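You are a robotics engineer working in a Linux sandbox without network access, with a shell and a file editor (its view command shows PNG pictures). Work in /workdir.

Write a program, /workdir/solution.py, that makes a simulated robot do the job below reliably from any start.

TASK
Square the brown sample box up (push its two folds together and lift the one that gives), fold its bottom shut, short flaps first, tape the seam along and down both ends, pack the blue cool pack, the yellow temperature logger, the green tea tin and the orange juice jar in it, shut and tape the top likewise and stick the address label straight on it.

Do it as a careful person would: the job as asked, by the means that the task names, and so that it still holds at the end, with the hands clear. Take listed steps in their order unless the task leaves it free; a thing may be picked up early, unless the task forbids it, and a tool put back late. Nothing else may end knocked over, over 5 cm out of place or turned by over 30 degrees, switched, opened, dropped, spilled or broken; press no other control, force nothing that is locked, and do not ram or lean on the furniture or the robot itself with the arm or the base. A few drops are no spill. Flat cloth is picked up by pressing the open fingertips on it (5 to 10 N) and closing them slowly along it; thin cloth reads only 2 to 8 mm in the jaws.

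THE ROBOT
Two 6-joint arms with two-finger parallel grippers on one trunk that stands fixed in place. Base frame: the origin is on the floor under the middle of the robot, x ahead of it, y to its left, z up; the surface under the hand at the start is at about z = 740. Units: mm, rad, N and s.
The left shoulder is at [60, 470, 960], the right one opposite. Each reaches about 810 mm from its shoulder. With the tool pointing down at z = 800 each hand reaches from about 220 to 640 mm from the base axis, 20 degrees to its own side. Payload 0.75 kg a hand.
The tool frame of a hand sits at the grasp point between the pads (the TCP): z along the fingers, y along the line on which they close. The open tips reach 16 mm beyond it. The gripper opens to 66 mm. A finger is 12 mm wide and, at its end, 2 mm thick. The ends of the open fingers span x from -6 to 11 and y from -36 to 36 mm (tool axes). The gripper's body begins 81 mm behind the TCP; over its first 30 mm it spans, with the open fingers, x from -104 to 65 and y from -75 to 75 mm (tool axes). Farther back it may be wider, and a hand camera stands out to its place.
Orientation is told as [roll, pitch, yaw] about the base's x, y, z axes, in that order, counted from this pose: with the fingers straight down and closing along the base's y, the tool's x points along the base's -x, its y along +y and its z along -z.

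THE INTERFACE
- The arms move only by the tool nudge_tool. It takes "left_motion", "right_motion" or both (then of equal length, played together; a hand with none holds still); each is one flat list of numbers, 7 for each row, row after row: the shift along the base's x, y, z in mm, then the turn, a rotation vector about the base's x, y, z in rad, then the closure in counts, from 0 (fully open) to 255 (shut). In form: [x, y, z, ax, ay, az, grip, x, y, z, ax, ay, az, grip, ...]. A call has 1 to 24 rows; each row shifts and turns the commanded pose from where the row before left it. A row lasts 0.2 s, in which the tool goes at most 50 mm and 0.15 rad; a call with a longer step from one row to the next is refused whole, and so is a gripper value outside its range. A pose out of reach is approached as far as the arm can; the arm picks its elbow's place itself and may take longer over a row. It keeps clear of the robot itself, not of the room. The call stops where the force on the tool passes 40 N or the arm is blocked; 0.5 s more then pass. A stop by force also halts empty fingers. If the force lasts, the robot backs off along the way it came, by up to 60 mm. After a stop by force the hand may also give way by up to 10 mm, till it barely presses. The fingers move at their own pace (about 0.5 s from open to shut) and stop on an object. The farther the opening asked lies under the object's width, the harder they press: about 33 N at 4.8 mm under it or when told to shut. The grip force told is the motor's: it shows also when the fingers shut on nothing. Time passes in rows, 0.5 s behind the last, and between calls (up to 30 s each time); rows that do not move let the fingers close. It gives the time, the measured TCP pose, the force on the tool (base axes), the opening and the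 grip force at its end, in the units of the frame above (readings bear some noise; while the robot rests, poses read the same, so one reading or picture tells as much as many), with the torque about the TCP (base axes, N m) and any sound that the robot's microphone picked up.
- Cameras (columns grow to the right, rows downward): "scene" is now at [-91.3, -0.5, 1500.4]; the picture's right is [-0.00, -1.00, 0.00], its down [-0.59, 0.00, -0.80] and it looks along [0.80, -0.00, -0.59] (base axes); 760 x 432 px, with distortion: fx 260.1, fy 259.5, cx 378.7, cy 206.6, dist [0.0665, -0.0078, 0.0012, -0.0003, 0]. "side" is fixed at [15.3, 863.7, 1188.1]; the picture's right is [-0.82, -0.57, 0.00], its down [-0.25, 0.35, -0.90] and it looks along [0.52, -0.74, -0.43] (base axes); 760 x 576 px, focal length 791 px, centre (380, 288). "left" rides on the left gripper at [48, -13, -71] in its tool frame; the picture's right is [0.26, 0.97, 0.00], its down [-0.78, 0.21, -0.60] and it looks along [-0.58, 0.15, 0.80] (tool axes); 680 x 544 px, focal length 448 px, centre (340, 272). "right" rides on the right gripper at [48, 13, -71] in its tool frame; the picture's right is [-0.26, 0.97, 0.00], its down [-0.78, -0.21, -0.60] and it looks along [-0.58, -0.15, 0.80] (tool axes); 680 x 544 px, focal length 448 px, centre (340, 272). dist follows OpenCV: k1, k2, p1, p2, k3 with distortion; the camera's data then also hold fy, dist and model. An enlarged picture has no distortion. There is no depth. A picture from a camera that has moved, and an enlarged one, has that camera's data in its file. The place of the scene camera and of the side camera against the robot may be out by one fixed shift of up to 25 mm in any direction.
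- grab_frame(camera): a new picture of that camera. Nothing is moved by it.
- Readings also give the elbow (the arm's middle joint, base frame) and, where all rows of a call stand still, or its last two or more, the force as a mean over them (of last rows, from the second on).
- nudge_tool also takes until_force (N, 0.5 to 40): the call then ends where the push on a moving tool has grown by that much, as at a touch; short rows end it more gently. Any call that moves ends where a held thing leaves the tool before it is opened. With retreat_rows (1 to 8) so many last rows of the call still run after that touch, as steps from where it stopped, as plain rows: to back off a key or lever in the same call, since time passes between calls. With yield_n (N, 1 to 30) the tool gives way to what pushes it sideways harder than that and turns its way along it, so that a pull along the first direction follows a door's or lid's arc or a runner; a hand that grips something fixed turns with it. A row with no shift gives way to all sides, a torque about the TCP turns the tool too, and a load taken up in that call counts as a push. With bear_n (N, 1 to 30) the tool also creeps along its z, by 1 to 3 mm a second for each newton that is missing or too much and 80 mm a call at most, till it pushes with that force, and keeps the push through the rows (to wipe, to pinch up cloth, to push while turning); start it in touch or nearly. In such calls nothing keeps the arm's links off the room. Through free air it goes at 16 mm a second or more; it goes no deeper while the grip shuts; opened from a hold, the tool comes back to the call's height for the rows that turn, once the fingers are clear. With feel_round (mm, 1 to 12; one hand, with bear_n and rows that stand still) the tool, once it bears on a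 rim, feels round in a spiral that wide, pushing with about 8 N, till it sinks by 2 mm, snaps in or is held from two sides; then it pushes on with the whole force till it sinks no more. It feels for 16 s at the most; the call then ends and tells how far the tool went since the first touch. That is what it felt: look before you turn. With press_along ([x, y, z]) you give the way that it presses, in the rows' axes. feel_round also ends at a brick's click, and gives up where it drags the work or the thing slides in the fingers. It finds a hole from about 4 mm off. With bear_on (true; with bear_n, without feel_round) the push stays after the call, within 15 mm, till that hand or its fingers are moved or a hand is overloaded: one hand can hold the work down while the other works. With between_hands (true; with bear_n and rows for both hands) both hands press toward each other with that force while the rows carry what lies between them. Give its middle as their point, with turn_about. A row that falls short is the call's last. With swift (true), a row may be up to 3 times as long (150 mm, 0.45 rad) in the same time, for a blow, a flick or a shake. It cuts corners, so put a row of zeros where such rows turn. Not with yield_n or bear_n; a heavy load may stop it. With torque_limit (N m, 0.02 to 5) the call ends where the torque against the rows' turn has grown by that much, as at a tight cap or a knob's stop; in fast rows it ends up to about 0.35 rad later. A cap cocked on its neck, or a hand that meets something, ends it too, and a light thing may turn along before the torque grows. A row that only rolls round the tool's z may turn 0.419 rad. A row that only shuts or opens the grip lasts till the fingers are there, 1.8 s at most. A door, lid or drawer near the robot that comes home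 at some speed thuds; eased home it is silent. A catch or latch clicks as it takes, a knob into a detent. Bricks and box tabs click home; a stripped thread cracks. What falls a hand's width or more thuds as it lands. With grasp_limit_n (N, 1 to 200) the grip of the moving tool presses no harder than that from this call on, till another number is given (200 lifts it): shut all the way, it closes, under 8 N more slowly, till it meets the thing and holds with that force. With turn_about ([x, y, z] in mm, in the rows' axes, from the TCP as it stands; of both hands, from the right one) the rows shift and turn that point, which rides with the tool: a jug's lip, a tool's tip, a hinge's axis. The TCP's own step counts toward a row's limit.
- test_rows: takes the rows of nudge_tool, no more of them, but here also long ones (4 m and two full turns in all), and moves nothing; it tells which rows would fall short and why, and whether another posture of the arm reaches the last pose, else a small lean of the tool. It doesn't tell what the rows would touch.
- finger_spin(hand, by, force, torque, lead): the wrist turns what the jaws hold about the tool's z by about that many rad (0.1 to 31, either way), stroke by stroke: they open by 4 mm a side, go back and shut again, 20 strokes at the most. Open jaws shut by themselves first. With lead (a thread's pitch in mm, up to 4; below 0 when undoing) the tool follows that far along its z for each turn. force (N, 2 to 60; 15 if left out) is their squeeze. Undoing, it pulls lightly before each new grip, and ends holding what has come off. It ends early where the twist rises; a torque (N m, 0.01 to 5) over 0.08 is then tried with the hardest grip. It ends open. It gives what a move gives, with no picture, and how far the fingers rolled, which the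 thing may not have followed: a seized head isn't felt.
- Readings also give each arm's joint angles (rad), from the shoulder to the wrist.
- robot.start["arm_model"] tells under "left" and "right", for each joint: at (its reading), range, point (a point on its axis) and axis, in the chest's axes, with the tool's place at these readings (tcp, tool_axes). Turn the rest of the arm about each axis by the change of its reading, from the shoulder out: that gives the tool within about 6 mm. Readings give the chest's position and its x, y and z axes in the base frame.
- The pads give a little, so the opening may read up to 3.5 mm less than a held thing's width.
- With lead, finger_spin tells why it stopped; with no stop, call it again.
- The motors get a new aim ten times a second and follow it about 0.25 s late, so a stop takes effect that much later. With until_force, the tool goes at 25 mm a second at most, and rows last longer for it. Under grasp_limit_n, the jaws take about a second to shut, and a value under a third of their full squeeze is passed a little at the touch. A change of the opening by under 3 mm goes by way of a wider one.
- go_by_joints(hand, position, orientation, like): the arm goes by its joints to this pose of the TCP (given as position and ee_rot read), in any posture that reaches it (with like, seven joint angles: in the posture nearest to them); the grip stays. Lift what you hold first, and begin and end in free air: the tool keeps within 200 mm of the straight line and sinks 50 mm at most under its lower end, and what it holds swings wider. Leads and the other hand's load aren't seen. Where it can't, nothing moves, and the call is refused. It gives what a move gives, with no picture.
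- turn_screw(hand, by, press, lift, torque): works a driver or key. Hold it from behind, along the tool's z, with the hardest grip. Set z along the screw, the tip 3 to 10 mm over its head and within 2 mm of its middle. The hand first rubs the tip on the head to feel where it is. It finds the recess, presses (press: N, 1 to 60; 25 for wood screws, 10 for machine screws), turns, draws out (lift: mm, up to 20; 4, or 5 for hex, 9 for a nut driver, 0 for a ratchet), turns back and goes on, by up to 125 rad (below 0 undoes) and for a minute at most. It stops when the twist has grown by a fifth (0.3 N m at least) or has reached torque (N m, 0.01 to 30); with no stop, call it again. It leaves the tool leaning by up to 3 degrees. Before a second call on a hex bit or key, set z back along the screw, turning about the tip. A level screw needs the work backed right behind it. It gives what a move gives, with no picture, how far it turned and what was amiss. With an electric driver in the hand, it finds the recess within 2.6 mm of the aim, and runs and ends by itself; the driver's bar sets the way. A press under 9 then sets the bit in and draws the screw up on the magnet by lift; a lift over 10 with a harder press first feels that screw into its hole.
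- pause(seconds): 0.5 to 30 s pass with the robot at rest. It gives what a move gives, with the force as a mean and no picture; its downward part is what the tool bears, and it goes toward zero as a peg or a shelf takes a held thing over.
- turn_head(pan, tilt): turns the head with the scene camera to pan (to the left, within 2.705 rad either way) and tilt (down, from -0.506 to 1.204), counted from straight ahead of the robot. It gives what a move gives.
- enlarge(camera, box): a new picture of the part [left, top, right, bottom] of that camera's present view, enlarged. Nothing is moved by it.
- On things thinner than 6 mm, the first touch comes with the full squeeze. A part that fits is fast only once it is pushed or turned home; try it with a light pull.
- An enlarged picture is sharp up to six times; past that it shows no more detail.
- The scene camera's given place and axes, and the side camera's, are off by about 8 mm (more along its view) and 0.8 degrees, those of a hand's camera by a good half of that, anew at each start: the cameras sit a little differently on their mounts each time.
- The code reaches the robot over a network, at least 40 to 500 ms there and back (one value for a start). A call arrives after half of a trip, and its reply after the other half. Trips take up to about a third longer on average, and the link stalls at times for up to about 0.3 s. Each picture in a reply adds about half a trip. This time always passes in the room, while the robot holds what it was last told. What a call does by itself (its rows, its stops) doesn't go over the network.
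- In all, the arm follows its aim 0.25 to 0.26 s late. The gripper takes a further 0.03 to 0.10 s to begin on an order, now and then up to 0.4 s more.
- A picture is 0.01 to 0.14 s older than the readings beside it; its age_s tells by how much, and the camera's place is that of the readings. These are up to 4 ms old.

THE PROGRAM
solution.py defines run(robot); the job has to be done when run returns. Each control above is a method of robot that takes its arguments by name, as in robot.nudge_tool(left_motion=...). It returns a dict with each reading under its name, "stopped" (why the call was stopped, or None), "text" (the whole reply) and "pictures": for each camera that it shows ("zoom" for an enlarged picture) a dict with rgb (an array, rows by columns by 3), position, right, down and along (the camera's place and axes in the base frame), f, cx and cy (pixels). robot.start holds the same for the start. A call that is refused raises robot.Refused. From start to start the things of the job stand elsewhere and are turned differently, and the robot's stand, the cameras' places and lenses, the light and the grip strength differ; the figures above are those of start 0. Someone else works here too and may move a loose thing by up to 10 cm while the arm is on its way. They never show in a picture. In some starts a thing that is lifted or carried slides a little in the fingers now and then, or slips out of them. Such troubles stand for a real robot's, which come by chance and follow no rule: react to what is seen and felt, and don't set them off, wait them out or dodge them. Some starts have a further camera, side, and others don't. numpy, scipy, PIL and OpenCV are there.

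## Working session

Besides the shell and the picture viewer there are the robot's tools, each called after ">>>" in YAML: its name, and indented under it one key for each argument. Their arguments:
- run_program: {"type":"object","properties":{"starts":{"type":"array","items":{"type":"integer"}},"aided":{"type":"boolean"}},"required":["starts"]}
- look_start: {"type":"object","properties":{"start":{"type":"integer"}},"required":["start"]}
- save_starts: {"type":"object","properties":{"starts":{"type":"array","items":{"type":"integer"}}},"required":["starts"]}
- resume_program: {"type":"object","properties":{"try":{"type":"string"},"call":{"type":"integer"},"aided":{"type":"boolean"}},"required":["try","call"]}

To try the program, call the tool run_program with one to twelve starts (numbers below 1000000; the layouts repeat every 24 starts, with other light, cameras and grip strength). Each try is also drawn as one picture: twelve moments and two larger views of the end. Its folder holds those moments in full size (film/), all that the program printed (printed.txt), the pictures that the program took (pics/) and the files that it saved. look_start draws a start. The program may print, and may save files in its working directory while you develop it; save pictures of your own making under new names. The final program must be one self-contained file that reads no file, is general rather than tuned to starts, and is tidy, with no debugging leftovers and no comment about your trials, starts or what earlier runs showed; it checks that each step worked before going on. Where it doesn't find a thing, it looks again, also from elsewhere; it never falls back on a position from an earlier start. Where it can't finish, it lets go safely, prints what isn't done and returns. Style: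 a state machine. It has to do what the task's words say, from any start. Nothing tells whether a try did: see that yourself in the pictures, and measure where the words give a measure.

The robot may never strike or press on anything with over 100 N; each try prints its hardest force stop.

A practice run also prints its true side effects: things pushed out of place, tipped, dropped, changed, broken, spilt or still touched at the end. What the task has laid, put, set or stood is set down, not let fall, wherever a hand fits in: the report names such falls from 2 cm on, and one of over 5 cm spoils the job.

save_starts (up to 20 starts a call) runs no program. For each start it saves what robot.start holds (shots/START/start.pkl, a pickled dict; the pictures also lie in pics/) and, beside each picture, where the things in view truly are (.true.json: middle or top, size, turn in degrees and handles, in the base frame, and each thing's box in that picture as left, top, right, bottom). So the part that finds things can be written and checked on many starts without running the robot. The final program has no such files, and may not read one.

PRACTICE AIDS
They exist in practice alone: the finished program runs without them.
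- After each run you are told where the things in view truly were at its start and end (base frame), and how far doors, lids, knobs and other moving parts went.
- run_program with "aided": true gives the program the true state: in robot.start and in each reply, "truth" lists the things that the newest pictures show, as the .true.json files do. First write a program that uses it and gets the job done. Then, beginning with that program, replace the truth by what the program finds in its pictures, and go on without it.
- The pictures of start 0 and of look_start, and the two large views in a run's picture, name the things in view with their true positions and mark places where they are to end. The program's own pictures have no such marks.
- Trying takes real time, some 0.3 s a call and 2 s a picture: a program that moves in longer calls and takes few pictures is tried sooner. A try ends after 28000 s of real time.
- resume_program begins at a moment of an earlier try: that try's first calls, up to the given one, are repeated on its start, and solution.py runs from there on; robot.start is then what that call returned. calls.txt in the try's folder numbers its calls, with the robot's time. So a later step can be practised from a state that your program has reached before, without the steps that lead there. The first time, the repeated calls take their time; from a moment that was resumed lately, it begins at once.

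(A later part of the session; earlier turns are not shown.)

```bash
cd /workdir; sed -n 520,990p src/60_job.py
```

```text
        self.follow(paths, 1, 2, free=True)
        self.follow(paths, 2, speed=70)
        self.rig.move({arm: path[:11:-1] + [raised(path[10], 100)] for arm, path in paths.items()})
        box.shape[3:], box.play[3:] = 88, 0
        return "fold_long_flaps"

    def fold_long_flaps(self):
        box = self.box
        self.bring_box(slanted=True)
        view = self.masked(self.close_up(box.points(), 60), box)
        if max(box.stands_out(view, flap, 0) for flap in (3, 4)) > 0.7 and self.tries() < 3:
            raise Trouble("a short flap still stands up")
        self.left.opening = self.right.opening = 0
        angles = np.linspace(box.shape[1:3].min() - 18, 90, 14)
        paths = self.approach(lambda sign: [raised(on_long_flap(box.centre, sign, angles[0] - 20), 60)]
                              + [on_long_flap(box.centre, sign, angle) for angle in angles])
        self.follow(paths, 1, 2, free=True)
        for first, last in ((2, 10), (10, None)):
            self.follow(paths, first, last, speed=60)
            if max(np.linalg.norm(arm.trail()) for arm in self.arms) > 32:
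                raise Trouble("a long flap does not go down")
        self.rig.press({arm: -7 * Z for arm in self.arms})
        self.left.push = self.right.push = np.zeros(3)
        self.rig.move({arm: path[:7:-1] + [raised(path[6], 70)] for arm, path in paths.items()}, speed=70)
        box.shape[1:3], box.play[1:3] = 47, 20
        return "hold_shut"

    def hold_shut(self):
        box, left = self.box, self.left
        if self.tries() % 2 == 0 and np.linalg.norm((box.frame - self.station(slanted=True))[:3, 3]) > 55:
            self.bring_box(slanted=True)
        left.opening, box.shape[1:3] = OPENING, np.minimum(box.shape[1:3], 62)
        self.swing({self.right: rest_pose(self.right)})
        paths = self.approach(lambda sign: [astride_seam(box.top, height) for height in (110, 80, 4)], [left])
        self.follow(paths, 1, 2, free=True)
        self.rig.settle(left)
        self.follow(paths, 2, speed=50)
        self.rig.press({left: -14 * Z})
        self.rig.press({left: -np.interp(np.linalg.norm(left.force), (26, 34), (14, 11)) * Z})      # well under the force stop
        box.shape[:], box.play[:] = 90, 0
        view = self.masked(self.close_up(box.points()), box)
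        fit = box.track(view)
        if abs(left.trail()[2]) > 14 or not (fit[0] > 0.65 and self.accept(box, fit) or box.shows_in(view)):
            raise Trouble("the flaps are not shut under my hand")
        box.play[1:3] = 25
        return "take_gun"

    def lift_gun(self, then=()):
        def way_up(T):
            return max((on_edge(T, aside) for aside in (0, 10, 20, 30)),
                       key=lambda way: min(self.clearance([way[0], *between(*way[:2], 3)], self.neighbours(self.gun)), 14))

        if not self.held:
            seats = [turn(X, lean, GUN_GRIP[:3, 3]) for lean in range(0, 19, 2)]
            self.pick(self.right, self.gun, seats, [GUN_GRIP @ turn(Y, tilt) for tilt in (0, 5, 10)], 22, 50, way_up, then)
            self.lift(GUN_WEIGHT, [GUN_NOSE])

    def take_gun(self):
        self.lift_gun([gun_at(self.box.top, *stop) for stop in TAPING_COURSE])
        return "check_gun"

    def check_gun(self):
        def course(grip, lean=0):
            return [gun_at(self.box.top, *stop, lean) @ grip for stop in TAPING_COURSE]

        def keeps_wrist_bent(lean):
            track = self.right.track(finely(course(self.held.grip, lean)), self.right.aim_joints)
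            return np.abs(track[:, 4]).min() > 0.2 and np.abs(track[:, 3]).max() < JOINT_HIGH[3]

        self.swing({self.right: course(self.held.first_grip)})
        self.held.check()
        sits_well = self.see_gun_in_hand() and self.held.has_stayed(14, 16 if self.tries() % 3 == 1 else 22)
        self.lean = next(filter(keeps_wrist_bent, range(0, 18, 2)), 18)
        if sits_well and self.lean < 14 or self.tries() % 3 == 0:
            return "tape"
        self.put_back()
        return "take_gun"

    def roller(self, drooping=False):
        """Where the gun's roller is: along the seam and over it. A nose that is held back or droops pries the jaws apart."""
        grip, angle = self.held.grip, np.interp(self.right.width - self.held.width, (0.3, 0.7, 1.5, 4), (0, 4, 7, 14))
        twisted = turn(Z, -angle if drooping else angle, grip[:3, 3])
        return place(inverse(self.box.top) @ self.right.now @ inverse(grip) @ twisted, ROLLER)[::2]

    def roll(self, *stops, push=(0, 0), **options):
        """Leads the roller through stops (along the seam, over it, the handle's slope), pushing along and up."""
        self.right.push = self.box.top[:3, ::2] @ push
        self.rig.move({self.right: [gun_at(self.box.top, *stop, self.lean) @ self.held.grip for stop in stops]}, **options)
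        self.held.check()
        if self.right.width > self.held.width + 5.5:
            raise Trouble("the tape gun is caught and pries my fingers open")

    def roll_on(self, stop, way, mark, **options):
        """Leads the roller to a stop and on along a way, till it has got to a mark in spite of what holds it back."""
        stop = np.array(stop, float)
        for _ in range(5):
            self.roll(stop, speed=40, **options)
            short = (mark - self.roller(drooping=stop[2] < 45)) @ way
            if short < 0:
                return stop
            stop[:2] += vec(*way) * (short + 3)
        raise Trouble("the tape gun is caught")

    def first_slope(self):
        """How flat the handle can lie at the far wall, where a sign may stand behind it or a thing under the hand."""
        def has_room(slope):
            gun = gun_at(self.box.top, -160, -40, slope)
            return (all(sign.distance(place(gun, (-108, 0, 30))) > 35 for sign in self.signs)
                    and self.clearance([gun @ self.held.grip], self.neighbours()) > 0)

        return next(filter(has_room, range(148, 124, -2)), 124)

    def last_slope(self):
        """How flat the handle can lie at the near wall, where the robot keeps the hand off its plate."""
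        def height_of_hand(slope):
            q = self.right.joints_for(gun_at(self.box.top, OFF_END, -42, slope) @ self.held.grip, self.right.aim_joints)
            return place(self.right.command_for(q, 0), -95 * Z)[2]

        return next((slope for slope in range(6, 30) if height_of_hand(slope) > 934), 30)

    def tape(self):
        box, rig, left, right = self.box, self.rig, self.left, self.right
        right.push_point = place(inverse(self.held.grip), ROLLER)
        if box.stage == "top":
            self.squeeze = 13       # from now on the fingertips meet smooth tape on the end walls
        box.frame = box.frame @ shift((4, 0, -4)[self.tries() % 3], 0, 0)       # a further strip is aimed a little aside
        for slope in range(self.first_slope(), 115, -8):
            self.roll((-160, -40, slope), free=True)
            if right.trail()[2] < 12:
                break
            if self.see_gun_in_hand() and not self.held.has_stayed(20, 25):
                raise Trouble("the tape gun has slid in my fingers")
        rig.settle(right, within=2.5)
        self.held.width = right.width
        self.roll((-OFF_END, -40, slope), speed=40)
        rig.press({right: 7 * box.top[:3, 0]})
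        height = self.roll_on((3 - OFF_END, 0, slope + 10), (0, 1), -12, push=(7, 0))[1]
        self.roll((-OFF_END, max(height, 28), slope - 8), (-OFF_END, 28, 105), speed=50)
        along = self.roll_on((-103, 28, 88), (1, 0), -111)[0]
        self.roll((along, 12, 85), push=(0, -5), speed=30)
        rig.sounds = []
        self.roll((-70, 12, 85), push=(1, -5), speed=50)
        self.roll((-15, 12, 80), push=(1, -5), speed=50)
        if rig.sounds[-1:] != ["rip"] and self.tries() % 3:
            raise Trouble("I do not hear the tape come off the roll")
        self.held.grip = shift(14 - self.roller()[1], 0, 0) @ self.held.grip    # the box's top tells where the roller is
        left.push = np.zeros(3)
        rig.move({left: [raised(left.goal, 40), shift(0, 80, 110) @ left.goal]}, speed=80)
        beside = beside_seam(box.top, -10, 68, 14)
        self.swing({left: [left.within_reach(raised(beside, 46)), beside]})
        rig.move({left: beside}, speed=50)
        rig.press({left: -12 * Z})
        self.roll((95, 12, 66), push=(0, -5), speed=40)
        self.press_next(beside_seam(box.top, -45, 34, 34), 12)      # lest the push on the near wall turn the box
        self.roll_on((128, 12, 66), (1, 0), 113, push=(0, -5))
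        slope = self.last_slope()
        height = self.roll_on((OFF_END + 5, 12, slope - 10), (0, -1), -13, free=True)[1]
        self.roll((OFF_END - 1, height, slope - 10), speed=30)
        force, hold = 7, 14
        if box.stage == "bottom":       # the empty box slides easily, and a roller that has met the wall already pushes
            force, hold = np.interp(right.trail() @ box.top[:3, 0], (2, 9), (7, 4.7)), 17
        rig.press({right: -force * box.top[:3, 0], left: 3 * box.top[:3, 0] - hold * Z})
        self.roll((OFF_END - 5, height - 30, slope), push=(-force, 0), speed=40)
        self.roll((OFF_END - 3, height - 30, 58), push=(-4, 0))
        self.roll((OFF_END + 25, -25, 58), (175, 60, 65), (150, 100, 75), speed=70)
        left.push = np.zeros(3)
        rig.move({left: shift(0, 40, 90) @ left.goal})
        return "return_gun"

    def return_gun(self):
        """Puts the gun back, and sees whether it lies as it did."""
        gun = self.gun
        if self.held:
            self.put_back()
        self.hands_away()
        self.box.shape[1:3] = 70
        self.see(self.box)
        if gun.astray and self.tries() % 5:
            self.see(gun)
            gun.astray = not gun.is_home()
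            if gun.astray:
                return "topple_gun" if gun.shape[0] % 180 else "fetch_gun"
        return "check_tape"

    def topple_gun(self):
        """Tips the gun that stands on edge over on its plate, with a rising stroke against the top of its roll."""
        gun, right = self.gun, self.right
        top = place(gun.frame @ gun.seat(gun.shape), ROLL) + 32 * Z
        outward = unit((top - right.shoulder) * (1, 1, 0))
        path = [tips(pose(top), gun.frame[:3, 1:3] @ way, outward - 2 * Z, np.cross(Z, outward))
                for way in ((-65, 80), (-65, -19), (25, 26), (15, 80))]
        right.opening = 0
        self.swing({right: path})
        self.follow({right: path}, 1, speed=50)
        return "return_gun"

    def fetch_gun(self):
        """Lifts the gun by its tail till it hangs, whichever side was up, and lays it down over its nose in its place."""
        gun, right = self.gun, self.right
        grip = tail_grip(180 - gun.shape[0])
        self.pick(right, gun, [gun.seat(gun.shape)], [grip, grip @ HALF_TURN], 22, 50, lambda T: [right.within_reach(raised(T, 380))])
        rolled = inverse(grip) @ self.held.grip
        self.held.grip = tail_grip(70 if gun.shape[0] else 100) @ rolled
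        self.lift(GUN_WEIGHT, [GUN_NOSE])
        way = [gun.home @ turn(Y, dip, 195 * X) @ tail_grip(180 - 1.55 * dip) @ rolled for dip in range(0, 71, 14)]
        gun.shape = vec(0)
        self.lower_home(way + [right.within_reach(raised(way[-1], 100))])
        return "return_gun"

    def taped_along(self):
        """Sees at which places the seam on top, and then the near end wall, are taped."""
        view = self.close_up(self.box.points())
        return (tape_contrast(view, self.box.top, range(-110, 111, 20)) > 0.15,
                tape_contrast(view, self.box.end_wall(0), (12, 31, 50)) > 0.15)

    def check_tape(self):
        """The tape is to run all along the seam and well down both ends."""
        box = self.box
        if self.taped_along()[0].mean() < 0.5:
            raise Trouble("the seam is not taped")
        box.shape[:], box.play[:] = 90, 0
        self.see(box)
        seam, near = self.taped_along()
        eyes = place(box.top, [(-270, 130, 100), (-230, 150, 100), (-260, 70, 120)])
        far = tape_contrast(self.look_from(self.right, eyes, place(box.end_wall(180), 25 * X)), box.end_wall(180), (12, 31, 50)) > 0.15
        self.hands_away()
        depth = 3 if self.tries("tape") < 4 else 2
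        if not all([*seam, *near[:depth], *far[:depth]]):
            raise Trouble("the tape has gaps")
        self.to_do.pop(0)
        return "turn_over" if box.stage == "bottom" else "place_parcel"

    def turn_over(self):
        self.bring_box()
        self.carry(turning_over, self.station())
        return "check_turned"

    def check_turned(self):
        self.hands_away()
        self.see(self.box)
        if self.taped_along()[0].mean() > 0.7:
            return "turn_over"
        self.box.stage, self.box.shape, self.box.play = "top", vec(90, 0, 0, 0, 0), vec(4, 5, 5, 5, 5)
        self.see(self.box)
        return "spread_flaps"

    def spread_flaps(self):
        """Bends the long flaps outward to let the hand in."""
        box = self.box
        self.bring_box(60)
        self.left.opening = self.right.opening = 0
        paths = self.approach(lambda sign: [raised(inside_long_flap(box.centre, sign, 10), 70)]
                              + [inside_long_flap(box.centre, sign, angle) for angle in range(10, -81, -10)])
        self.follow(paths, 1, 2, free=True)
        self.follow(paths, 2, speed=60)
        self.rig.move({arm: path[:2:-1] + path[:1] for arm, path in paths.items()}, speed=90)
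        box.shape[1:3], box.play[1:3] = -30, 20
        self.hands_away()
        self.see(box)
        return "pack" if box.stage == "top" and self.packed < len(self.goods) else "fold_short_flaps"

    def pack(self):
        box, left = self.box, self.left
        thing, (across, height, yaw, *how, width, weight) = self.goods[self.packed], PACKING[self.packed]

        def spot(over=0.0, spread=1.0):
            return box.centre @ shift(across * spread, 0, FLOOR + height + over) @ turn(Z, yaw)

        def sinks(over, spread):
            self.rig.move({left: spot(over, spread) @ grip}, speed=50)
            return left.now[2, 3] < left.goal[2, 3] + 8

        if left.ease([spot(over) @ item_grip(*how) for over in (130, -5)])[0] < 0.1:
            self.bring_box(15)
            self.hands_away()
        self.pick(left, thing, [turn(Z, angle) for angle in range(0, 360, thing.period)], [item_grip(*how)], width, OPENING)
        self.lift(weight)
        grip = self.held.grip
        self.approach(lambda sign: [shift(0, 70, 0) @ spot(195 - height) @ grip, spot() @ grip], [left])
        above = spot(75, 0.85) @ grip
        self.rig.move({left: [shift(0, 15, 55) @ above, above]}, free=True)
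        self.rig.settle(left)
        for spread in (1, 1.08, 1.16):
            self.rig.move({left: [raised(left.goal, max(spot(55)[2, 3] - (left.goal @ inverse(grip))[2, 3], 0)), spot(55, spread) @ grip]}, speed=50)
            if sinks(28, spread) and sinks(10, spread):
                break
        else:
            raise Trouble("the %s does not go down into the box" % thing.name)
        self.set_down(spot(0, spread) @ grip)
        self.rig.move({left: [shift(0, 15, 100) @ left.goal, shift(0, 70, 180) @ left.goal]})
        return "check_packed"

    def check_packed(self):
        thing, centre = self.goods[self.packed], self.box.centre
        self.left.opening = OPENING
        views = (self.look_from(self.left, place(centre, [(x, y, 300) for y in (30, 70)]), place(centre, (x, 0, FLOOR))) for x in (0, -50, 50))
        if not any(areas_in_box(view, centre)[self.packed] > 300 for view in views):
            self.mislay(thing)
            raise Trouble("the %s is not in the box" % thing.name)
        self.loose = [other for other in self.loose if other is not thing]
        self.packed += 1
        self.to_do.pop(0)
        return "pack" if self.packed < len(self.goods) else "fold_short_flaps"

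    def set_upright(self):
        """Stands a vessel up that has fallen over. One that cannot be gripped from its top is first laid another way round."""
        def merit(frame):
            poses = [frame @ grip for grip in [held.grip] + ([] if from_top else grips[:1])]
            return min(self.handiness(left, thing, [raised(T, 110), T @ shift(0, 0, -40), T]) for T in poses)

        left, thing, (*_, width, weight) = self.left, self.goods[self.packed], PACKING[self.packed]
        self.see(thing)
        if len(thing.stances()) > 1:
            views = self.close_up(thing.points()), self.look_from(left, thing.frame[:3, 3] + [(0, 70, 290), (-80, 70, 280)], thing.frame[:3, 3])
            self.accept(thing, thing.spot(*(self.masked(view, thing) for view in views)))
            self.hands_away()
        if not thing.shape.any():
            return "pack"
        grips = [shift(4, 0, 0) @ item_grip(28, lean) @ turn(Z, roll)
                 for lean, roll in ((38, 180), (53, 0), (85, 0), (85, 180), (120, 0), (135, 180))]
        thing.way_home = None
        self.pick(left, thing, [thing.seat(thing.shape)], grips, width, OPENING)
        self.lift(weight)
        held, from_top = self.held, self.held.grip[2, 2] < -0.4
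        homes = [other.home for other in self.goods if other.way_home]
        home = max((on_table(*T[:2, 3], yaw) @ (np.eye(4) if from_top else thing.seat(thing.shape))
                    for T in homes for yaw in range(0, 360, 30)), key=merit)
        thing.way_home, thing.shape = [home, *straight_up(home)], thing.shape * (not from_top)
        self.put_back()
        thing.way_home = None
        self.hands_away()
        return "set_upright"

    def label_spot(self, height=0.0):
        """Where the label is aimed: it lands a little short and turned."""
        return self.box.centre @ LABEL_PLACE @ shift(2, 6, height) @ turn(Z, 2)

    def on_label(self, x, y, height):
        return tips(self.label_spot() @ shift(x, y, height) @ turn(Z, 20), (0, 0, 0), (0, -cos(52), -sin(52)), X)

    def place_parcel(self):
        """Moves the parcel if it is up against the robot's plate, or if the right wrist would be straight over it."""
        box = self.box
        self.see(box)
        if heading(box.frame[:, 0]) < 57 and BASE_PLATE.distance(box.points()).min() > 0 or self.tries() > 3:
            return "take_label"
        self.carry(shifting, on_table(*self.station(slanted=True)[:2, 3], 46))
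        self.hands_away()
        return "place_parcel"

    def take_label(self):
        label = self.label
        self.pick(self.right, label, [np.eye(4)], [label_grip(bearing) for bearing in (45, 60, 75, 90)], 4, 44,
                  then=[self.label_spot(over - LABEL_HEIGHT) for over in (110, 0)])
        self.rig.move({self.right: [label.frame @ shift(-back, 0, up) @ self.held.grip for back, up in ((15, 15), (30, 130))]}, speed=50)
        return "lay_label"

    def label_askew(self):
        """How far the hanging label has turned in the fingers, as the left hand's camera sees it."""
        hand, grip = self.right.now, self.held.grip
        guess = hand @ turn(X, 35, TIP) @ inverse(grip) @ turn(Y, 12, grip[:3, 3])
        agreement, frame, _ = self.label.fit([self.rig.hand_view(self.left)], guess, (16, 12, 6, 6, 10, 15), (24, 16, 10, 6, 4))
        slant = np.interp(heading(grip[:, 2]), (45, 60, 90), (13, 11, 0))       # of its short sides, when it hangs from a corner
        askew = wrap(heading(frame[:, 1]) - heading((hand @ inverse(grip))[:, 1])) - slant
        return askew if agreement > 0.7 and 3 < abs(askew) < 25 else 0.0

    def lay_label(self):
        """Lowers the label on the box, pins it with the left hand and draws the right fingers out."""
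        rig, left, right = self.rig, self.left, self.right
        grip = shift(0, 0, -LABEL_HEIGHT) @ self.held.grip
        left.opening = 50
        self.approach(lambda sign: [self.on_label(-70, 85, 115), self.on_label(20, 5, 0)] if sign > 0
                      else [self.label_spot(over) @ grip for over in (110, 0)])
        if self.glance(self.label):
            raise Slip("the label has stayed on its feeder")
        rig.move({right: self.label_spot(100) @ grip}, free=True)
        grip = turn(Z, -0.75 * self.label_askew(), grip[:3, 3]) @ grip
        rig.move({right: self.label_spot(90) @ grip}, free=True)
        rig.settle(right)
        self.unload()
        rig.move({right: self.label_spot(4) @ grip}, speed=40)
        rig.move({left: [self.on_label(20, 5, 30), self.on_label(20, 5, 4)]}, speed=70)
        rig.press({left: -10 * Z})
        rig.jaws({right: 10}, 5)
        rig.move({right: pose(-55 * unit(right.goal[:3, 2] * (1, 1, 0))) @ right.goal}, speed=30)
        rig.move({right: raised(right.goal, 90)})
        self.swing({right: rest_pose(right)})
        for x, y in ((-20, -22), (-20, 22), (20, 22), (20, -22)):
            self.press_next(self.on_label(x, y, 4), 7)
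        left.push = np.zeros(3)
        rig.move({left: raised(left.goal, 80)})
        return "check_label"

    def check_label(self):
        if self.held:
            return "lay_label"
        self.hands_away()
        self.see(self.box)
        guess = self.box.centre @ LABEL_PLACE @ shift(0, 0, -LABEL_HEIGHT)
        agreement, frame, _ = self.label.fit([self.close_up(self.box.points(), 0)], guess, reaches=(30, 16, 8, 4))
        if agreement < 0.5:
            self.mislay(self.label)
            raise Trouble("the label is not on the box")
        if abs(heading((inverse(guess) @ frame)[:, 0])) < 8:
            self.to_do.pop(0)
        return "finish"

    def finish(self):
        if self.to_do:
            self.let_go()
        if self.held:
            self.attempt(self.lay_down)
            self.let_go()
        if self.gun.astray and not (self.attempt(self.glance, self.gun) and self.gun.is_home()):
            self.to_do.append("put the tape gun back in its place")
        print("Not done: " + ", ".join(self.to_do) if self.to_do else "The parcel is done.")
        return "done"

    def ease_off(self, arm):
        """Takes a hand off what it touches and up."""
        away = -2 * arm.push
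        if self.held and self.held.arm is arm and self.held.thing is self.gun:
            away = 15 * unit((arm.goal - self.box.frame)[:3, 3] * (1, 1, 0))
        if not (self.held and self.held.arm is arm):
            arm.opening = min(arm.width + 10, OPENING)
        back, arm.push = pose(away) @ arm.goal, np.zeros(3)
        self.rig.move({arm: [back, arm.within_reach(raised(back, np.clip(1040 - back[2, 3], 70, 170)))]}, speed=70)

    def let_go(self):
        """Eases the hands off, puts back what is held, save the sticky label, and takes the hands out of the way."""
        for arm in self.arms[::-1]:
            self.attempt(self.ease_off, arm)
        if self.held and self.held.thing is not self.label:
            self.attempt(self.put_back)
        if self.held and self.held.thing in self.goods:
            self.attempt(self.lay_down)
        if not self.held:
            self.attempt(self.hands_away)

    def attempt(self, action, *arguments):
        """Gives what the action gives, or None if it runs into trouble."""
        try:
            return action(*arguments)
        except (Trouble, ValueError, LookupError, cv2.error) as trouble:
            print("Trouble in %s: %s" % (action.__name__, trouble))
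            if isinstance(trouble, Slip) and self.held:
                self.mislay(self.held.thing)
                self.unload()
            return None

    def tries(self, state=None):
        """How often a state, by default the present one, has been entered for the present step of the job."""
        return self.visits[state or self.state, len(self.to_do)]

    def advance(self):
        """Runs the present state and goes on to the next."""
        self.visits[self.state, len(self.to_do)] += 1
        if self.tries() > MOST_TRIES[self.state]:
            self.state = "finish"
        following = self.attempt(getattr(self, self.state))
        if following is None:
            self.let_go()
        self.state = following or FALLBACK.get(self.state, self.state)


def run(robot):
    job = Job(robot)
    while job.state != "done":
        job.advance()
```

```bash
cd /workdir; cat src/20_arm.py
```

```text
# ---------------------------------------------------------------- the arms

SHOULDER = vec(60, -470, 960)
UPPER_ARM, UPPER_ARM_BEND, FOREARM, HAND = 305.85, 0.196, 300.0, 199.8
JOINT_LOW = vec(-3.0, -1.75, 0.42, -3.0, -1.75, -3.0)
JOINT_HIGH = vec(3.0, 1.19, 3.0, 3.0, 2.12, 3.0)
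DEAD_BAND = np.radians([0.17, 1.12, 0.4, 0.18, 0.25, 0.25])
DROOP = np.radians([0.3, 0.22, 0.16, 0.4, 0.4, 2.0])            # rad per N m of the arm's own weight
SOFTNESS = np.radians([0.36, 0.5, 0.19, 0.7, 0.32, 4.2])        # rad per N m of a load
SWEEP = vec(500, 500, 400, 200, 220, 100)                       # mm that the hand goes for one rad
SHORTFALL = vec(0.01, 0.015, 0.1, 0.06, 0.04, 0.2)              # by so much a joint may fall short at its end
WRIST_BEND = 0.22                                               # rows do not lead a straighter wrist well
OPENING = 66.0
TIP = vec(4, 0, 16)                                             # middle of the fingertips, tool axes
HAND_BALLS = np.array([(x, s * y, z, radius) for s in (1, -1) for x, y, z, radius in (
    (4, 30, 6, 10), (8, 40, -20, 18), (10, 45, -52, 24), (0, 50, -100, 30), (52, 6, -78, 15), (-82, 6, -102, 27),
    (0, 8, -135, 38), (0, 8, -195, 40))], float)
CLUTTER = Block(on_table(0, 0, 0), (2000, 2000, 78))             # all that lies about on the table
BASE_PLATE = Block(shift(0, 0, 740), (190, 2000, 100))
SURROUNDINGS = [CLUTTER, BASE_PLATE, Block(shift(-130, 0, 1200), (90, 90, 600))]


def about_z(a):
    return np.array([[np.cos(a), -np.sin(a), 0], [np.sin(a), np.cos(a), 0], [0, 0, 1]])


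def about_y(a):
    return np.array([[np.cos(a), 0, np.sin(a)], [0, 1, 0], [-np.sin(a), 0, np.cos(a)]])


def room(track):
    """How far (rad) the joints stay from their ends along a track; below zero it is out of reach."""
    return min((track - JOINT_LOW).min(), (JOINT_HIGH - track).min())


def wrist_turn(a, b):
    """If the wrist straightens between two postures: those just before and after, alike in all other joints."""
    if a[4] * b[4] >= 0:
        return ()
    straight = a + (b - a) * a[4] / (a[4] - b[4])
    return [straight + np.copysign(WRIST_BEND, q[4]) * np.eye(6)[4] for q in (a, b)]


def gap(balls, others):
    return (cdist(balls[:, :3], others[:, :3]) - balls[:, 3:] - others[:, 3]).min()


class Arm:
    """One arm: its kinematics, how its readings are off, and how its soft joints trail a command."""

    def __init__(self, side, start):
        self.side = side
        self.sign = 1 if side == "left" else -1
        self.mirror = np.diag([1.0, -self.sign, 1.0, 1.0])
        self.shoulder = place(self.mirror, SHOULDER)
        self.offsets = np.zeros(6)
        self.stand = np.eye(4)
        self.load, self.load_balls = (0.0, np.zeros(3)), np.zeros((0, 4))
        self.push, self.pushing, self.push_point = np.zeros(3), np.zeros(3), TIP
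        self.read(start)
        self.told_mount = inverse(self.told) @ camera_pose(start["pictures"][side])
        self.mount = self.told_mount
        self.opening = min(self.width, OPENING)
        self.aim_joints = self.joints
        self.lead = np.zeros(6)
        self.bias = np.zeros(6)
        self.command = self.command_for(self.joints, self.lead)

    def read(self, reply):
        side = self.side
        axes = Rotation.from_euler("xyz", reply[side + "_ee_rot"]).as_matrix()
        self.told = pose(reply[side + "_position"], axes) @ DOWN
        self.joints = np.delete(np.array(reply[side + "_joint angles"], float), 2)
        self.width = reply[side + "_grip_width"]
        self.force = np.array(reply[side + "_contact_force"], float)

    def set_errors(self, errors):
        """Joint offsets (6), the shoulder's shift and tilt (5), the camera's seat (6)."""
        self.offsets = np.radians(errors[:6])
        self.stand = pose(self.shoulder) @ twist(np.r_[errors[6:11], 0]) @ pose(-self.shoulder)
        self.mount = self.told_mount @ twist(errors[11:17])

    @staticmethod
    def links(q):
        """Elbow, wrist, joint axes and tool axes of a right arm."""
        waist = about_z(q[0])
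        fore = waist @ about_y(q[1] + q[2])
        rolled = fore @ about_z(q[3])
        tool = rolled @ about_y(q[4]) @ about_z(q[5])
        elbow = SHOULDER + UPPER_ARM * (waist @ about_y(q[1] + UPPER_ARM_BEND))[:, 2]
        axes = np.array([Z, waist[:, 1], waist[:, 1], fore[:, 2], rolled[:, 1], tool[:, 2]])
        return elbow, elbow + FOREARM * fore[:, 2], axes, tool

    def ideal_pose(self, q):
        _, wrist, _, tool = self.links(q)
        return self.mirror @ pose(wrist + HAND * tool[:, 2], tool) @ self.mirror

    def ideal_joints(self, T, near=None):
        """Of the wrist's two postures this takes the one nearest to `near`, else the one bent forward."""
        T = self.mirror @ T @ self.mirror
        wrist = T[:3, 3] - HAND * T[:3, 2] - SHOULDER
        bend = np.arccos(np.clip((wrist @ wrist - UPPER_ARM ** 2 - FOREARM ** 2) / (2 * UPPER_ARM * FOREARM), -1, 1))
        waist = np.arctan2(wrist[1], wrist[0])
        lean = (np.arctan2(np.hypot(*wrist[:2]), wrist[2])
                - np.arctan2(FOREARM * np.sin(bend), UPPER_ARM + FOREARM * np.cos(bend)))
        W = (about_z(waist) @ about_y(lean + bend)).T @ T[:3, :3]
        postures = [vec(waist, lean - UPPER_ARM_BEND, bend + UPPER_ARM_BEND, np.arctan2(s * W[1, 2], s * W[0, 2]),
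                        s * np.arccos(np.clip(W[2, 2], -1, 1)), np.arctan2(s * W[2, 1], -s * W[2, 0])) for s in (1, -1)]
        return postures[near is not None and int(np.cos(postures[0][3] - near[3]) < 0)]

    def pose_at(self, q):
        return self.stand @ self.ideal_pose(q + self.offsets)

    def joints_for(self, T, near=None):
        return self.ideal_joints(inverse(self.stand) @ T, near) - self.offsets

    def track(self, poses, near):
        """The joints along a path that sets out from the posture `near`."""
        return np.unwrap(list(itertools.accumulate(poses, lambda q, T: self.joints_for(T, q), initial=near)), axis=0)[1:]

    def reach(self, poses, near):
        """The same within the joints' ranges."""
        track = self.track(poses, near)
        reached = np.clip(track, JOINT_LOW - 0.02, JOINT_HIGH + 0.02)
        if (np.abs(track - reached) > SHORTFALL).any():
            raise Trouble("the %s arm does not reach" % self.side)
        return reached

    def postures(self, T):
        q = self.joints_for(T)
        return q, self.joints_for(T, q + np.pi)

    def ease(self, path):
        """How well the arm can follow a path (below zero: not at all), and the posture to begin it in."""
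        poses, rated = finely(path), []
        for q in self.postures(path[0]):
            track = self.track(poses, q)
            score = min(room(track), np.abs(track[:, 4]).min() / 1.5, 0.3)
            rated.append((score * (1 - 0.04 * np.abs(q - self.aim_joints).sum()) if score > 0 else score, q))
        return max(rated, key=lambda pair: pair[0])

    def within_reach(self, T):
        """The same pose, drawn toward the shoulder if it lies too far out."""
        out = place(T, -HAND * Z) - self.shoulder
        return pose(-unit(out) * max(np.linalg.norm(out) - 580, 0)) @ T

    def balls(self, q):
        """Balls (x, y, z, radius) that cover the hand, its load and the forearm."""
        elbow, wrist, _, _ = self.links(q)
        hand = np.vstack([HAND_BALLS, self.load_balls])
        return np.column_stack([np.vstack([place(self.pose_at(q), hand[:, :3]), place(self.mirror, np.linspace(wrist, elbow, 6))]),
                                np.r_[hand[:, 3], [32] * 6]])

    def fingers(self):
        """The corners of each finger, in the tool's axes."""
        sections = (((-1.5, 9), (0, 2), 16), ((-12, 32), (0, 22), -45))
        return [[(x, s * (self.width / 2 + y), z) for xs, ys, z in sections for x in xs for y in ys] for s in (1, -1)]

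    def corrected(self, told, joints):
        return self.pose_at(joints) @ inverse(self.ideal_pose(joints)) @ told

    @property
    def now(self):
        return self.corrected(self.told, self.joints)

    @property
    def goal(self):
        return self.pose_at(self.aim_joints)

    def trail(self):
        """How far the fingertips are from where they were sent."""
        return place(self.now, TIP) - place(self.goal, TIP)

    def sag(self, q):
        """How far the joints give under the arm's weight, its load and what it pushes with."""
        elbow, wrist, axes, tool = self.links(q)
        pivots = np.array([SHOULDER, SHOULDER, elbow, wrist, wrist, wrist])
        hand = pose(wrist + HAND * tool[:, 2], tool) @ self.mirror

        def torque(force, at, joints=6):
            return (np.cross(at - pivots, force) * axes).sum(1) * (np.arange(6) < joints) / 1000

        own = (torque(-7.8 * Z, 0.35 * SHOULDER + 0.65 * elbow, 2) + torque(-6.9 * Z, (elbow + wrist) / 2, 3)
               + torque(-6.4 * Z, wrist + tool @ vec(-12, 0, 70)))
        weight, centre = self.load
        return DROOP * own + SOFTNESS * (torque(-weight * Z, place(hand, centre))
                                         + torque(-place(self.mirror, self.pushing), place(hand, self.push_point)))

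    def command_for(self, q, lead):
        """The command that brings the joints to q in spite of their friction and their load."""
        T = self.ideal_pose(q)
        T = stepped(T, step(self.ideal_pose(q + self.sag(q) - lead), T))
        return pose(T[:3, 3] + self.bias[:3], T[:3, :3] @ spin(self.bias[3:]))

    def learn_bias(self, gain):
        """Takes up what the arm, at rest in free air, is off its aim."""
        miss = step(self.told, self.ideal_pose(self.aim_joints))
        self.bias += gain * np.r_[miss[:3], self.told[:3, :3].T @ miss[3:]]
        self.lead_by(gain * (self.aim_joints - self.ideal_joints(self.told, self.aim_joints)))

    def lead_by(self, change):
        """Joints that are to move are sent ahead by what their friction holds back."""
        self.lead = np.clip(self.lead + 6 * change, -DEAD_BAND, DEAD_BAND)

    def row_to(self, q):
        self.lead_by(q - self.aim_joints)
        self.aim_joints = q
        self.pushing = self.pushing + (self.push - self.pushing) / max(1.0, np.linalg.norm(self.push - self.pushing) / 4)
        row = step(self.command, self.command_for(q, self.lead))
        row /= max(1.0, np.linalg.norm(row[:3]) / 49.5, np.linalg.norm(row[3:]) / 0.149)
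        self.command = stepped(self.command, row)
        return [*map(float, row), float(np.clip(255 * (1 - self.opening / OPENING), 0, 255))]

    def restart(self):
        """After a stop the command lies where the arm stands."""
        self.aim_joints, self.lead = self.joints, np.zeros(6)
        self.push = self.pushing = np.zeros(3)
        self.command = self.command_for(self.joints, self.lead)


class Rig:
    """The robot: moves the arms along true poses and takes pictures with true camera poses."""

    def __init__(self, robot):
        self.robot = robot
        self.left, self.right = Arm("left", robot.start), Arm("right", robot.start)
        self.arms = (self.left, self.right)
        self.head = robot.start["pictures"]["scene"]
        self.head_error = np.eye(4)
        self.obstacles = []
        self.gains = {}
        self.sounds = []

    def call(self, name, **arguments):
        try:
            reply = getattr(self.robot, name)(**arguments)
        except self.robot.Refused as refusal:
            raise Trouble("the robot refused: %s" % refusal) from None
        self.sounds += re.findall(r"\b(?:rip|snap)\b", reply["text"])       # of tape that unrolls or is cut
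        if "left_position" in reply:
            for arm in self.arms:
                arm.read(reply)
        return reply

    def play(self, tracks, free, **options):
        """Plays a list of joint angles for each arm, one to a row."""
        count = max(map(len, tracks.values()))
        size = -(-count // -(-count // 24))
        for first in range(0, count, size):
            rows = {arm.side + "_motion": [number for i in range(first, min(first + size, count))
                                           for number in arm.row_to(track[min(i, len(track) - 1)])]
                    for arm, track in tracks.items()}
            reply = self.call("nudge_tool", **rows, **options)
            if reply["stopped"] or "out of reach" in reply["text"]:
                for arm in self.arms if reply["stopped"] else tracks:
                    arm.restart()
                reason = reply["stopped"] or "a pose was out of reach"
                raise Slip(reason) if "left the tool" in reason else Trouble(reason)
            if free:
                for arm in tracks:
                    arm.learn_bias(0.6)
        for arm in tracks:
            arm.aim_joints = arm.joints_for(arm.goal, arm.joints)

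    def move(self, paths, speed=120.0, rate=35.0, free=False, rest=1, **options):
        """Moves in straight lines through poses; `paths` maps each arm to a pose or a list of poses.

        With `free` nothing is touched on the way, so that what an arm is off can be corrected.
        """
        paths = {arm: [arm.goal] + (path if isinstance(path, list) else [path]) for arm, path in paths.items()}
        legs = max(map(len, paths.values())) - 1
        paths = {arm: path + path[-1:] * (legs + 1 - len(path)) for arm, path in paths.items()}
        steps = {arm: [step(a, b) for a, b in zip(path, path[1:])] for arm, path in paths.items()}
        seconds = [max(max(np.linalg.norm(s[i][:3]) / speed, np.degrees(np.linalg.norm(s[i][3:])) / rate, 1e-3)
                       for s in steps.values()) for i in range(legs)]
        seconds = [np.ceil(s / 0.2) * 0.2 if s > 0.15 else s for s in seconds]
        ends = np.r_[0, np.cumsum(seconds)]
        marks = np.interp(np.linspace(0, ends[-1], int(np.ceil(ends[-1] / 0.2 - 1e-6)) + 1)[1:], ends, range(legs + 1))
        tracks = {}
        for arm, path in paths.items():
            poses = [stepped(path[i], steps[arm][i] * (mark - i))
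                     for mark, i in zip(marks, np.minimum(marks.astype(int), legs - 1))]
            tracks[arm] = arm.reach(poses + poses[-1:] * rest, arm.aim_joints)
        self.play(tracks, free, **options)

    def route(self, arm, goal, others):
        """Postures, one to a row, that lead to the posture `goal` clear of the scene and of the balls `others`."""
        def clearance(q):
            balls = arm.balls(q)
            return min(gap(balls, others), *((block.distance(balls[:, :3]) - balls[:, 3]).min()
                                             for block in SURROUNDINGS + self.obstacles))

        def fine(corners):
            corners = corners[:1] + [q for a, b in zip(corners, corners[1:]) for q in (*wrist_turn(a, b), b)]
            return np.vstack([np.linspace(a, b, 2 + int(np.abs((b - a) * SWEEP).max() / 20)) for a, b in zip(corners, corners[1:])])

        def worst(postures):
            gone = np.r_[0, np.cumsum(np.abs(np.diff(postures, axis=0) * SWEEP).max(1))]
            wanted = np.minimum(20, np.minimum(ends[0] + 0.1 * gone, ends[1] + 0.1 * (gone[-1] - gone)) - 4)
            return min(clearance(q) - least for q, least in zip(postures, wanted))

        def paced(postures):
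            poses = [arm.ideal_pose(q) for q in postures]
            rows = np.cumsum([0] + [max(np.linalg.norm(s[:3]) / 42, np.linalg.norm(s[3:]) / 0.135, np.abs(d).max() / 0.2, 1e-3)
                                    for s, d in zip(map(step, poses, poses[1:]), np.diff(postures, axis=0))])
            marks = np.linspace(0, rows[-1], int(np.ceil(rows[-1])) + 1)[1:]
            return np.column_stack([np.interp(marks, rows, joint) for joint in postures.T])

        start, dice = arm.aim_joints, np.random.default_rng(0)
        ends = clearance(start), clearance(goal)
        detours = [[]]
        for size in np.linspace(0.15, 1, 30):
            away = np.r_[dice.uniform((-0.7, -0.9, -0.5), (0.2, -0.2, 0.5)), dice.uniform(-0.4, 0.4, 3) * (1, 0, 1)] * size
            detours += [[(start + goal) / 2 + away], [start + away, goal + away]]
        for vias in detours:
            corners = [start, *(np.clip(q, JOINT_LOW, JOINT_HIGH) for q in vias), goal]
            if worst(fine(corners)) >= 0:
                return [q for a, b in zip(corners, corners[1:]) for q in (*paced(fine([a, b])), b, b)][:-1]
        raise Trouble("the %s arm finds no free way" % arm.side)

    def swing(self, goals):
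        """Goes by the joints through free air. A goal is a pose, or a path: the arm gets ready to follow it."""
        tracks = {}
        for arm, goal in goals.items():
            path, q = (goal, arm.ease(goal)[1]) if isinstance(goal, list) else ([goal], arm.joints_for(goal))
            q = arm.reach(finely(path), q)[0]
            other = self.left if arm is self.right else self.right
            track = self.route(arm, q, other.balls(tracks[other][-1] if tracks else other.aim_joints))
            flips = q[4] * arm.aim_joints[4] < 0
            if tracks and (flips or gap(np.vstack([*map(arm.balls, track)]), np.vstack([*map(other.balls, tracks[other])])) < 30):
                self.play(tracks, True)
                tracks = {}
            tracks[arm] = self.straighten_through(arm, track) if flips else track
        self.play(tracks, True)

    def straighten_through(self, arm, track):
        """Follows a track past the place where the wrist is straight, which rows cannot pass; gives the rest."""
        before, after = max(map(wrist_turn, [arm.aim_joints] + track, track), key=len)
        bent = [np.r_[q[:4], np.copysign(max(abs(q[4]), WRIST_BEND), q[4]), q[5]] for q in track]
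        self.play({arm: [q for q in bent if q[4] * before[4] > 0] + [before]}, False)
        arm.aim_joints, arm.lead, arm.bias = after, np.zeros(6), np.zeros(6)
        arm.command = arm.command_for(arm.aim_joints, arm.lead)
        reply = self.call("go_by_joints", hand=arm.side, position=arm.command[:3, 3].tolist(),
                          orientation=Rotation.from_matrix((arm.command @ DOWN)[:3, :3]).as_euler("xyz").tolist(),
                          like=np.insert(arm.aim_joints, 2, 0.0).tolist())
        if reply["stopped"] or np.abs(arm.joints - arm.aim_joints).max() > 0.8:
            arm.restart()
            raise Trouble("the %s wrist did not turn over" % arm.side)
        return [q for q in bent if q[4] * after[4] > 0] + track[-1:]

    def settle(self, *arms, within=1.5):
        """Corrects arms that stand in free air till they are at their goals."""
        for _ in range(4):
            misses = {arm: step(arm.now, arm.goal) for arm in arms}
            off = [arm for arm, miss in misses.items()
                   if np.linalg.norm(miss[:3]) > within or np.linalg.norm(miss[3:]) > within / 150]
            if not off:
                return
            self.play({arm: [arm.aim_joints] * 2 for arm in off}, True)

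    def jaws(self, openings, rows=4, **options):
        for arm, opening in openings.items():
            arm.opening = opening
        self.play({arm: [arm.aim_joints] * rows for arm in openings}, False, **options)

    def press(self, forces):
        """Makes arms push with these forces (N) where they stand, till told otherwise."""
        for arm, force in forces.items():
            arm.push = np.asarray(force, float)
        rows = 2 + int(max(np.linalg.norm(arm.push - arm.pushing) for arm in forces) / 4)
        self.play({arm: [arm.aim_joints] * rows for arm in forces}, False)

    def develop(self, camera, picture):
        if camera not in self.gains:
            self.gains[camera] = white_balance(picture["rgb"])
        return View(picture, self.gains[camera])

    def hand_view(self, arm):
        view = self.develop(arm.side, self.call("grab_frame", camera=arm.side)["pictures"][arm.side])
        view.joints, view.told = arm.joints, view.pose @ inverse(arm.told_mount)
        view.pose = arm.corrected(view.told, view.joints) @ arm.mount
        view.hidden = finger_mask(arm, view, 10) > 0
        return view

    def face_table(self):
        self.call("turn_head", pan=0.0, tilt=0.9)
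        self.head = self.call("grab_frame", camera="scene")["pictures"]["scene"]

    def head_view(self, points):
        """An enlarged picture from the head that shows all these points."""
        whole = View(self.head)
        pixels = whole.project(points)
        size = vec(*whole.rgb.shape[1::-1])
        half = size / 2 * min(1.0, (np.ptp(pixels, axis=0) / size).max() * 1.06)
        middle = np.clip((pixels.min(0) + pixels.max(0)) / 2, half, size - half)
        box = [int(round(v)) for v in (*(middle - half), *(middle + half))]
        view = self.develop("scene", self.call("enlarge", camera="scene", box=box)["pictures"]["zoom"])
        view.told = view.pose
        view.pose = self.head_error @ view.told
        view.hidden = robot_mask(self.arms, view) > 0
        return view
```

```bash
cd /workdir; cat src/55_paths.py; sed -n 260,300p runs/093_start4814/calls.txt | tr '\n' ';'
```

```text
# ---------------------------------------------------------------- where the hands go

SLIDE = 135.0                   # how far the box is slid to the right while it is squared
OFF_END = END + 12              # where the middle of the gun's roller is while it rolls on an end wall
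GUN_GRIP = aim((5, 0, 31), -Z, -Y)


def tips(frame, at, along, closing, point=TIP):
    """The tool pose that puts a point of the fingertips at a place given in `frame`."""
    return frame @ aim(at, along, closing) @ pose(-point)


def raised(T, height):
    return shift(0, 0, height) @ T


def on_flat_box(frame, sign, height=0.0):
    """Fingertips on the flat box. Far from its shoulder the hand leans more."""
    at = vec(-20, sign * 150 - WIDTH / 2, 11 + height)
    lean = np.interp(np.linalg.norm((place(frame, at) - SHOULDER * (1, -sign, 1))[:2]), (585, 670), (15, 45))
    return tips(frame, at, (sin(lean), 0, -cos(lean)), Y)


def on_fold(frame, sign, angle, back=0.0):
    """A hand on the lying box when its corners have opened to `angle`.

    The left fingertips stand on the table and lean so that their corners meet the middle of the fold. The right
    hand has one finger behind its fold and the other just over the box.
    """
    frame = frame @ shift(0, sign * back, 0)
    if sign < 0:
        return on_right_wall(frame, angle, np.interp(angle, (2, 90, 132), (170, 161, 155)), np.interp(angle, (108, 132), (80, 66)))
    steep = min(65, 130 - angle)
    at = (0, LENGTH / 2 + 1, 10 * cos(steep) + np.interp(angle, (30, 45, 60), (0, 4, 10)))
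    return tips(frame, at, (0, -cos(steep), -sin(steep)), X, vec(-1.3, 0, 16))


def on_right_wall(frame, angle, out=155.0, steep=66.0):
    off = np.interp(angle, (2, 90), (8, 4))
    at = (0, -LENGTH / 2 - out * cos(angle) - off * sin(angle), 3.7 + out * sin(angle) - off * cos(angle))
    return tips(frame, at, (0, cos(steep), -sin(steep)), Y, vec(4, -33, 16))


def on_end(sign, height, roll, lean):
    """Fingertips on an end wall, in the box's axes. At no roll they stand side by side and a lean points them down."""
    return tips(shift(0, sign * END, height) @ turn(Y, roll), (0, 0, 0), (0, -sign * cos(lean), -sin(lean)), sign * X)


def standing_up(box, sign, station):
    """This and the next two give a list of the box's poses on its way, each with a hand's hold on it."""
    lifted, upright = raised(box.centre, 90), raised(station, HALF_TUBE - 1)
    poses = [box.centre, lifted, *between(lifted, raised(upright, 40), 3), upright]
    return [(B, on_end(sign, 0, 60, lean)) for B, lean in zip(poses, (28, 28, 20, 12, 4, 4))]    # aslant they keep it square


def shifting(box, sign, station):
    """The box is lifted while it stands on its flaps, and slid once it stands on its bottom."""
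    lift, height, roll, lean = (15, 8, 230, -52) if box.stage == "bottom" else (0, 25, 220, -65)
    first, last = box.centre, station @ box.middle(box.shape)
    poses = [first, raised(first, lift), *between(raised(first, lift), raised(last, lift), 3), raised(last, -1)]
    return [(B, on_end(1, height, roll, lean) if sign > 0 else on_end(-1, height - 3, -54, 54)) for B in poses]


def turning_over(box, sign, station):
    poses = [box.centre] + [raised(station, 178) @ turn(Y, angle) for angle in range(0, -181, -30)]
    poses.append(raised(poses[-1], TOP - 179))
    return [(B, on_end(sign, -15, 180, lean)) for B, lean in zip(poses, (-35, -35, -15, 0, 0, 0, 15, 35, 35))]


def flap_point(hinge, angle, length, off):
    """How far out and up a point beside a flap's outer face lies when the flap is folded in by `angle`."""
    return hinge[0] - length * sin(angle) + off * cos(angle), hinge[1] + length * cos(angle) + off * sin(angle)


def on_short_flap(centre, sign, angle):
    out, up = flap_point(SHORT_HINGE, angle, 70, 3)
    steep = np.interp(angle, (0, 90, 150), (50, 70, 90))
    return tips(centre, (0, sign * (out - 2), up), (0, -sign * cos(steep), -sin(steep)), -sign * X, vec(-1.3, 0, 16))


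def on_long_flap(centre, sign, angle):
    out, up = flap_point(LONG_HINGE, angle, np.interp(angle, (40, 90), (68, 62)), 6)
    return tips(centre @ shift(sign * out, 0, up) @ turn(Z, 25), (0, 0, 0), (-sign * cos(52), 0, -sin(52)), sign * Y)


def inside_long_flap(centre, sign, angle):
    out, up = flap_point(LONG_HINGE, angle, 62, -6)
    return tips(centre, (sign * out, sign * 10, up), (sign * np.interp(-angle, (0, 60), (0, 0.3)), -sign * 0.5, -0.87), sign * X)


def astride_seam(top, height):
    return tips(top, (40, 0, height), (-cos(55), 0, -sin(55)), Y)


def beside_seam(top, along, aside, veer):
    return tips(top @ shift(along, -aside, 4) @ turn(Z, veer), (0, 0, 0), (0, cos(45), -sin(45)), -X)


def gun_at(top, along, height, slope, lean=0.0):
    """The gun's frame with its roller over the seam and its handle rising by `slope` from the way it goes.

    Where the handle lies flat it veers toward the shoulder, which cannot lift the gun at full stretch, and the gun is
    canted to keep the hand off the robot's plate. Where it is steep the gun is aimed a little aside, as the wrist gives,
    and may be made to lean.
    """
    nose, cant = vec(-cos(slope), 0, -sin(slope)), turn(X, np.interp(slope, (30, 60), (14, 0)), (0, 0, -22))
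    aside, veer = np.interp(slope, (66, 105), (0, 6)), turn(Y, np.interp(slope, (30, 60, 100, 125), (9, lean, lean, 9)))
    return top @ cant @ pose((along, aside, height), np.column_stack([nose, np.cross(Y, nose), Y])) @ veer @ pose(-ROLLER)


def on_edge(T, aside):
    """The way up with the gun. Hanging flat it would swivel in the fingers, so it is rolled on edge on its nose.

    From far out it is drawn nearer before the shoulder has to bear all of it.
    """
    inward = (SHOULDER - T[:3, 3]) * (1, 1, 0)
    nearer = unit(inward) * max(np.linalg.norm(inward) - 515, 0)
    level = pose(T[:3, 3]) @ turn(Z, heading(T[:, 0]))
    grip = turn(X, np.degrees(np.arcsin(T[2, 1]))) @ inverse(level) @ T
    return [pose(share * nearer) @ level @ shift(0, aside + more, height) @ turn(Z, yaw) @ turn(X, roll) @ turn(Z, -dip) @ grip
            for share, roll, dip, yaw, more, height in ((0.3, 30, 0, 0, 0, 13), (0.9, 58, 18, -3, 15, 66), (1, 73, 18, -22, 15, 150))]


def tail_grip(swivel):
    """A grip on the end of the gun's handle, from the side of its plate before the gun has swivelled in the fingers."""
    return aim((-85, 0, 30), (sin(swivel), 0, cos(swivel)), -Y)


def straight_up(T):
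    return [raised(T, 110)]


def item_grip(height, lean):
    return aim((0, 0, height), (-sin(lean), 0, -cos(lean)), -Y)


def label_grip(bearing):
    """A pinch on the label's overhanging corner, clear of the feeder's edge."""
    at = (np.interp(bearing, (45, 90), (-42, -50)), -21, LABEL_HEIGHT)
    return tips(np.eye(4), at, (cos(35) * cos(bearing), cos(35) * sin(bearing), -sin(35)), Z)
260 620.1 s nudge_tool;261 620.6 s enlarge;262 625.1 s nudge_tool;263 629.0 s nudge_tool;264 630.6 s go_by_joints;265 633.1 s nudge_tool;266 635.1 s nudge_tool;267 636.8 s go_by_joints;268 642.6 s nudge_tool;269 644.0 s nudge_tool;270 644.5 s enlarge;271 645.6 s enlarge;272 646.3 s enlarge;273 651.0 s nudge_tool;274 654.7 s nudge_tool;275 656.4 s go_by_joints;276 658.8 s nudge_tool;277 660.6 s nudge_tool;278 662.3 s go_by_joints;279 668.2 s nudge_tool;280 669.5 s nudge_tool;281 670.0 s enlarge;282 671.0 s enlarge;283 671.8 s enlarge;284 676.1 s nudge_tool;285 680.0 s nudge_tool;286 681.7 s go_by_joints;287 684.0 s nudge_tool;288 685.9 s nudge_tool;289 687.6 s go_by_joints;290 693.5 s nudge_tool;291 694.8 s nudge_tool;292 695.3 s enlarge;293 696.5 s enlarge;294 697.1 s enlarge;295 701.6 s nudge_tool;296 705.5 s nudge_tool;297 707.3 s go_by_joints;298 709.7 s nudge_tool;299 711.5 s nudge_tool;300 713.2 s go_by_joints;
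```

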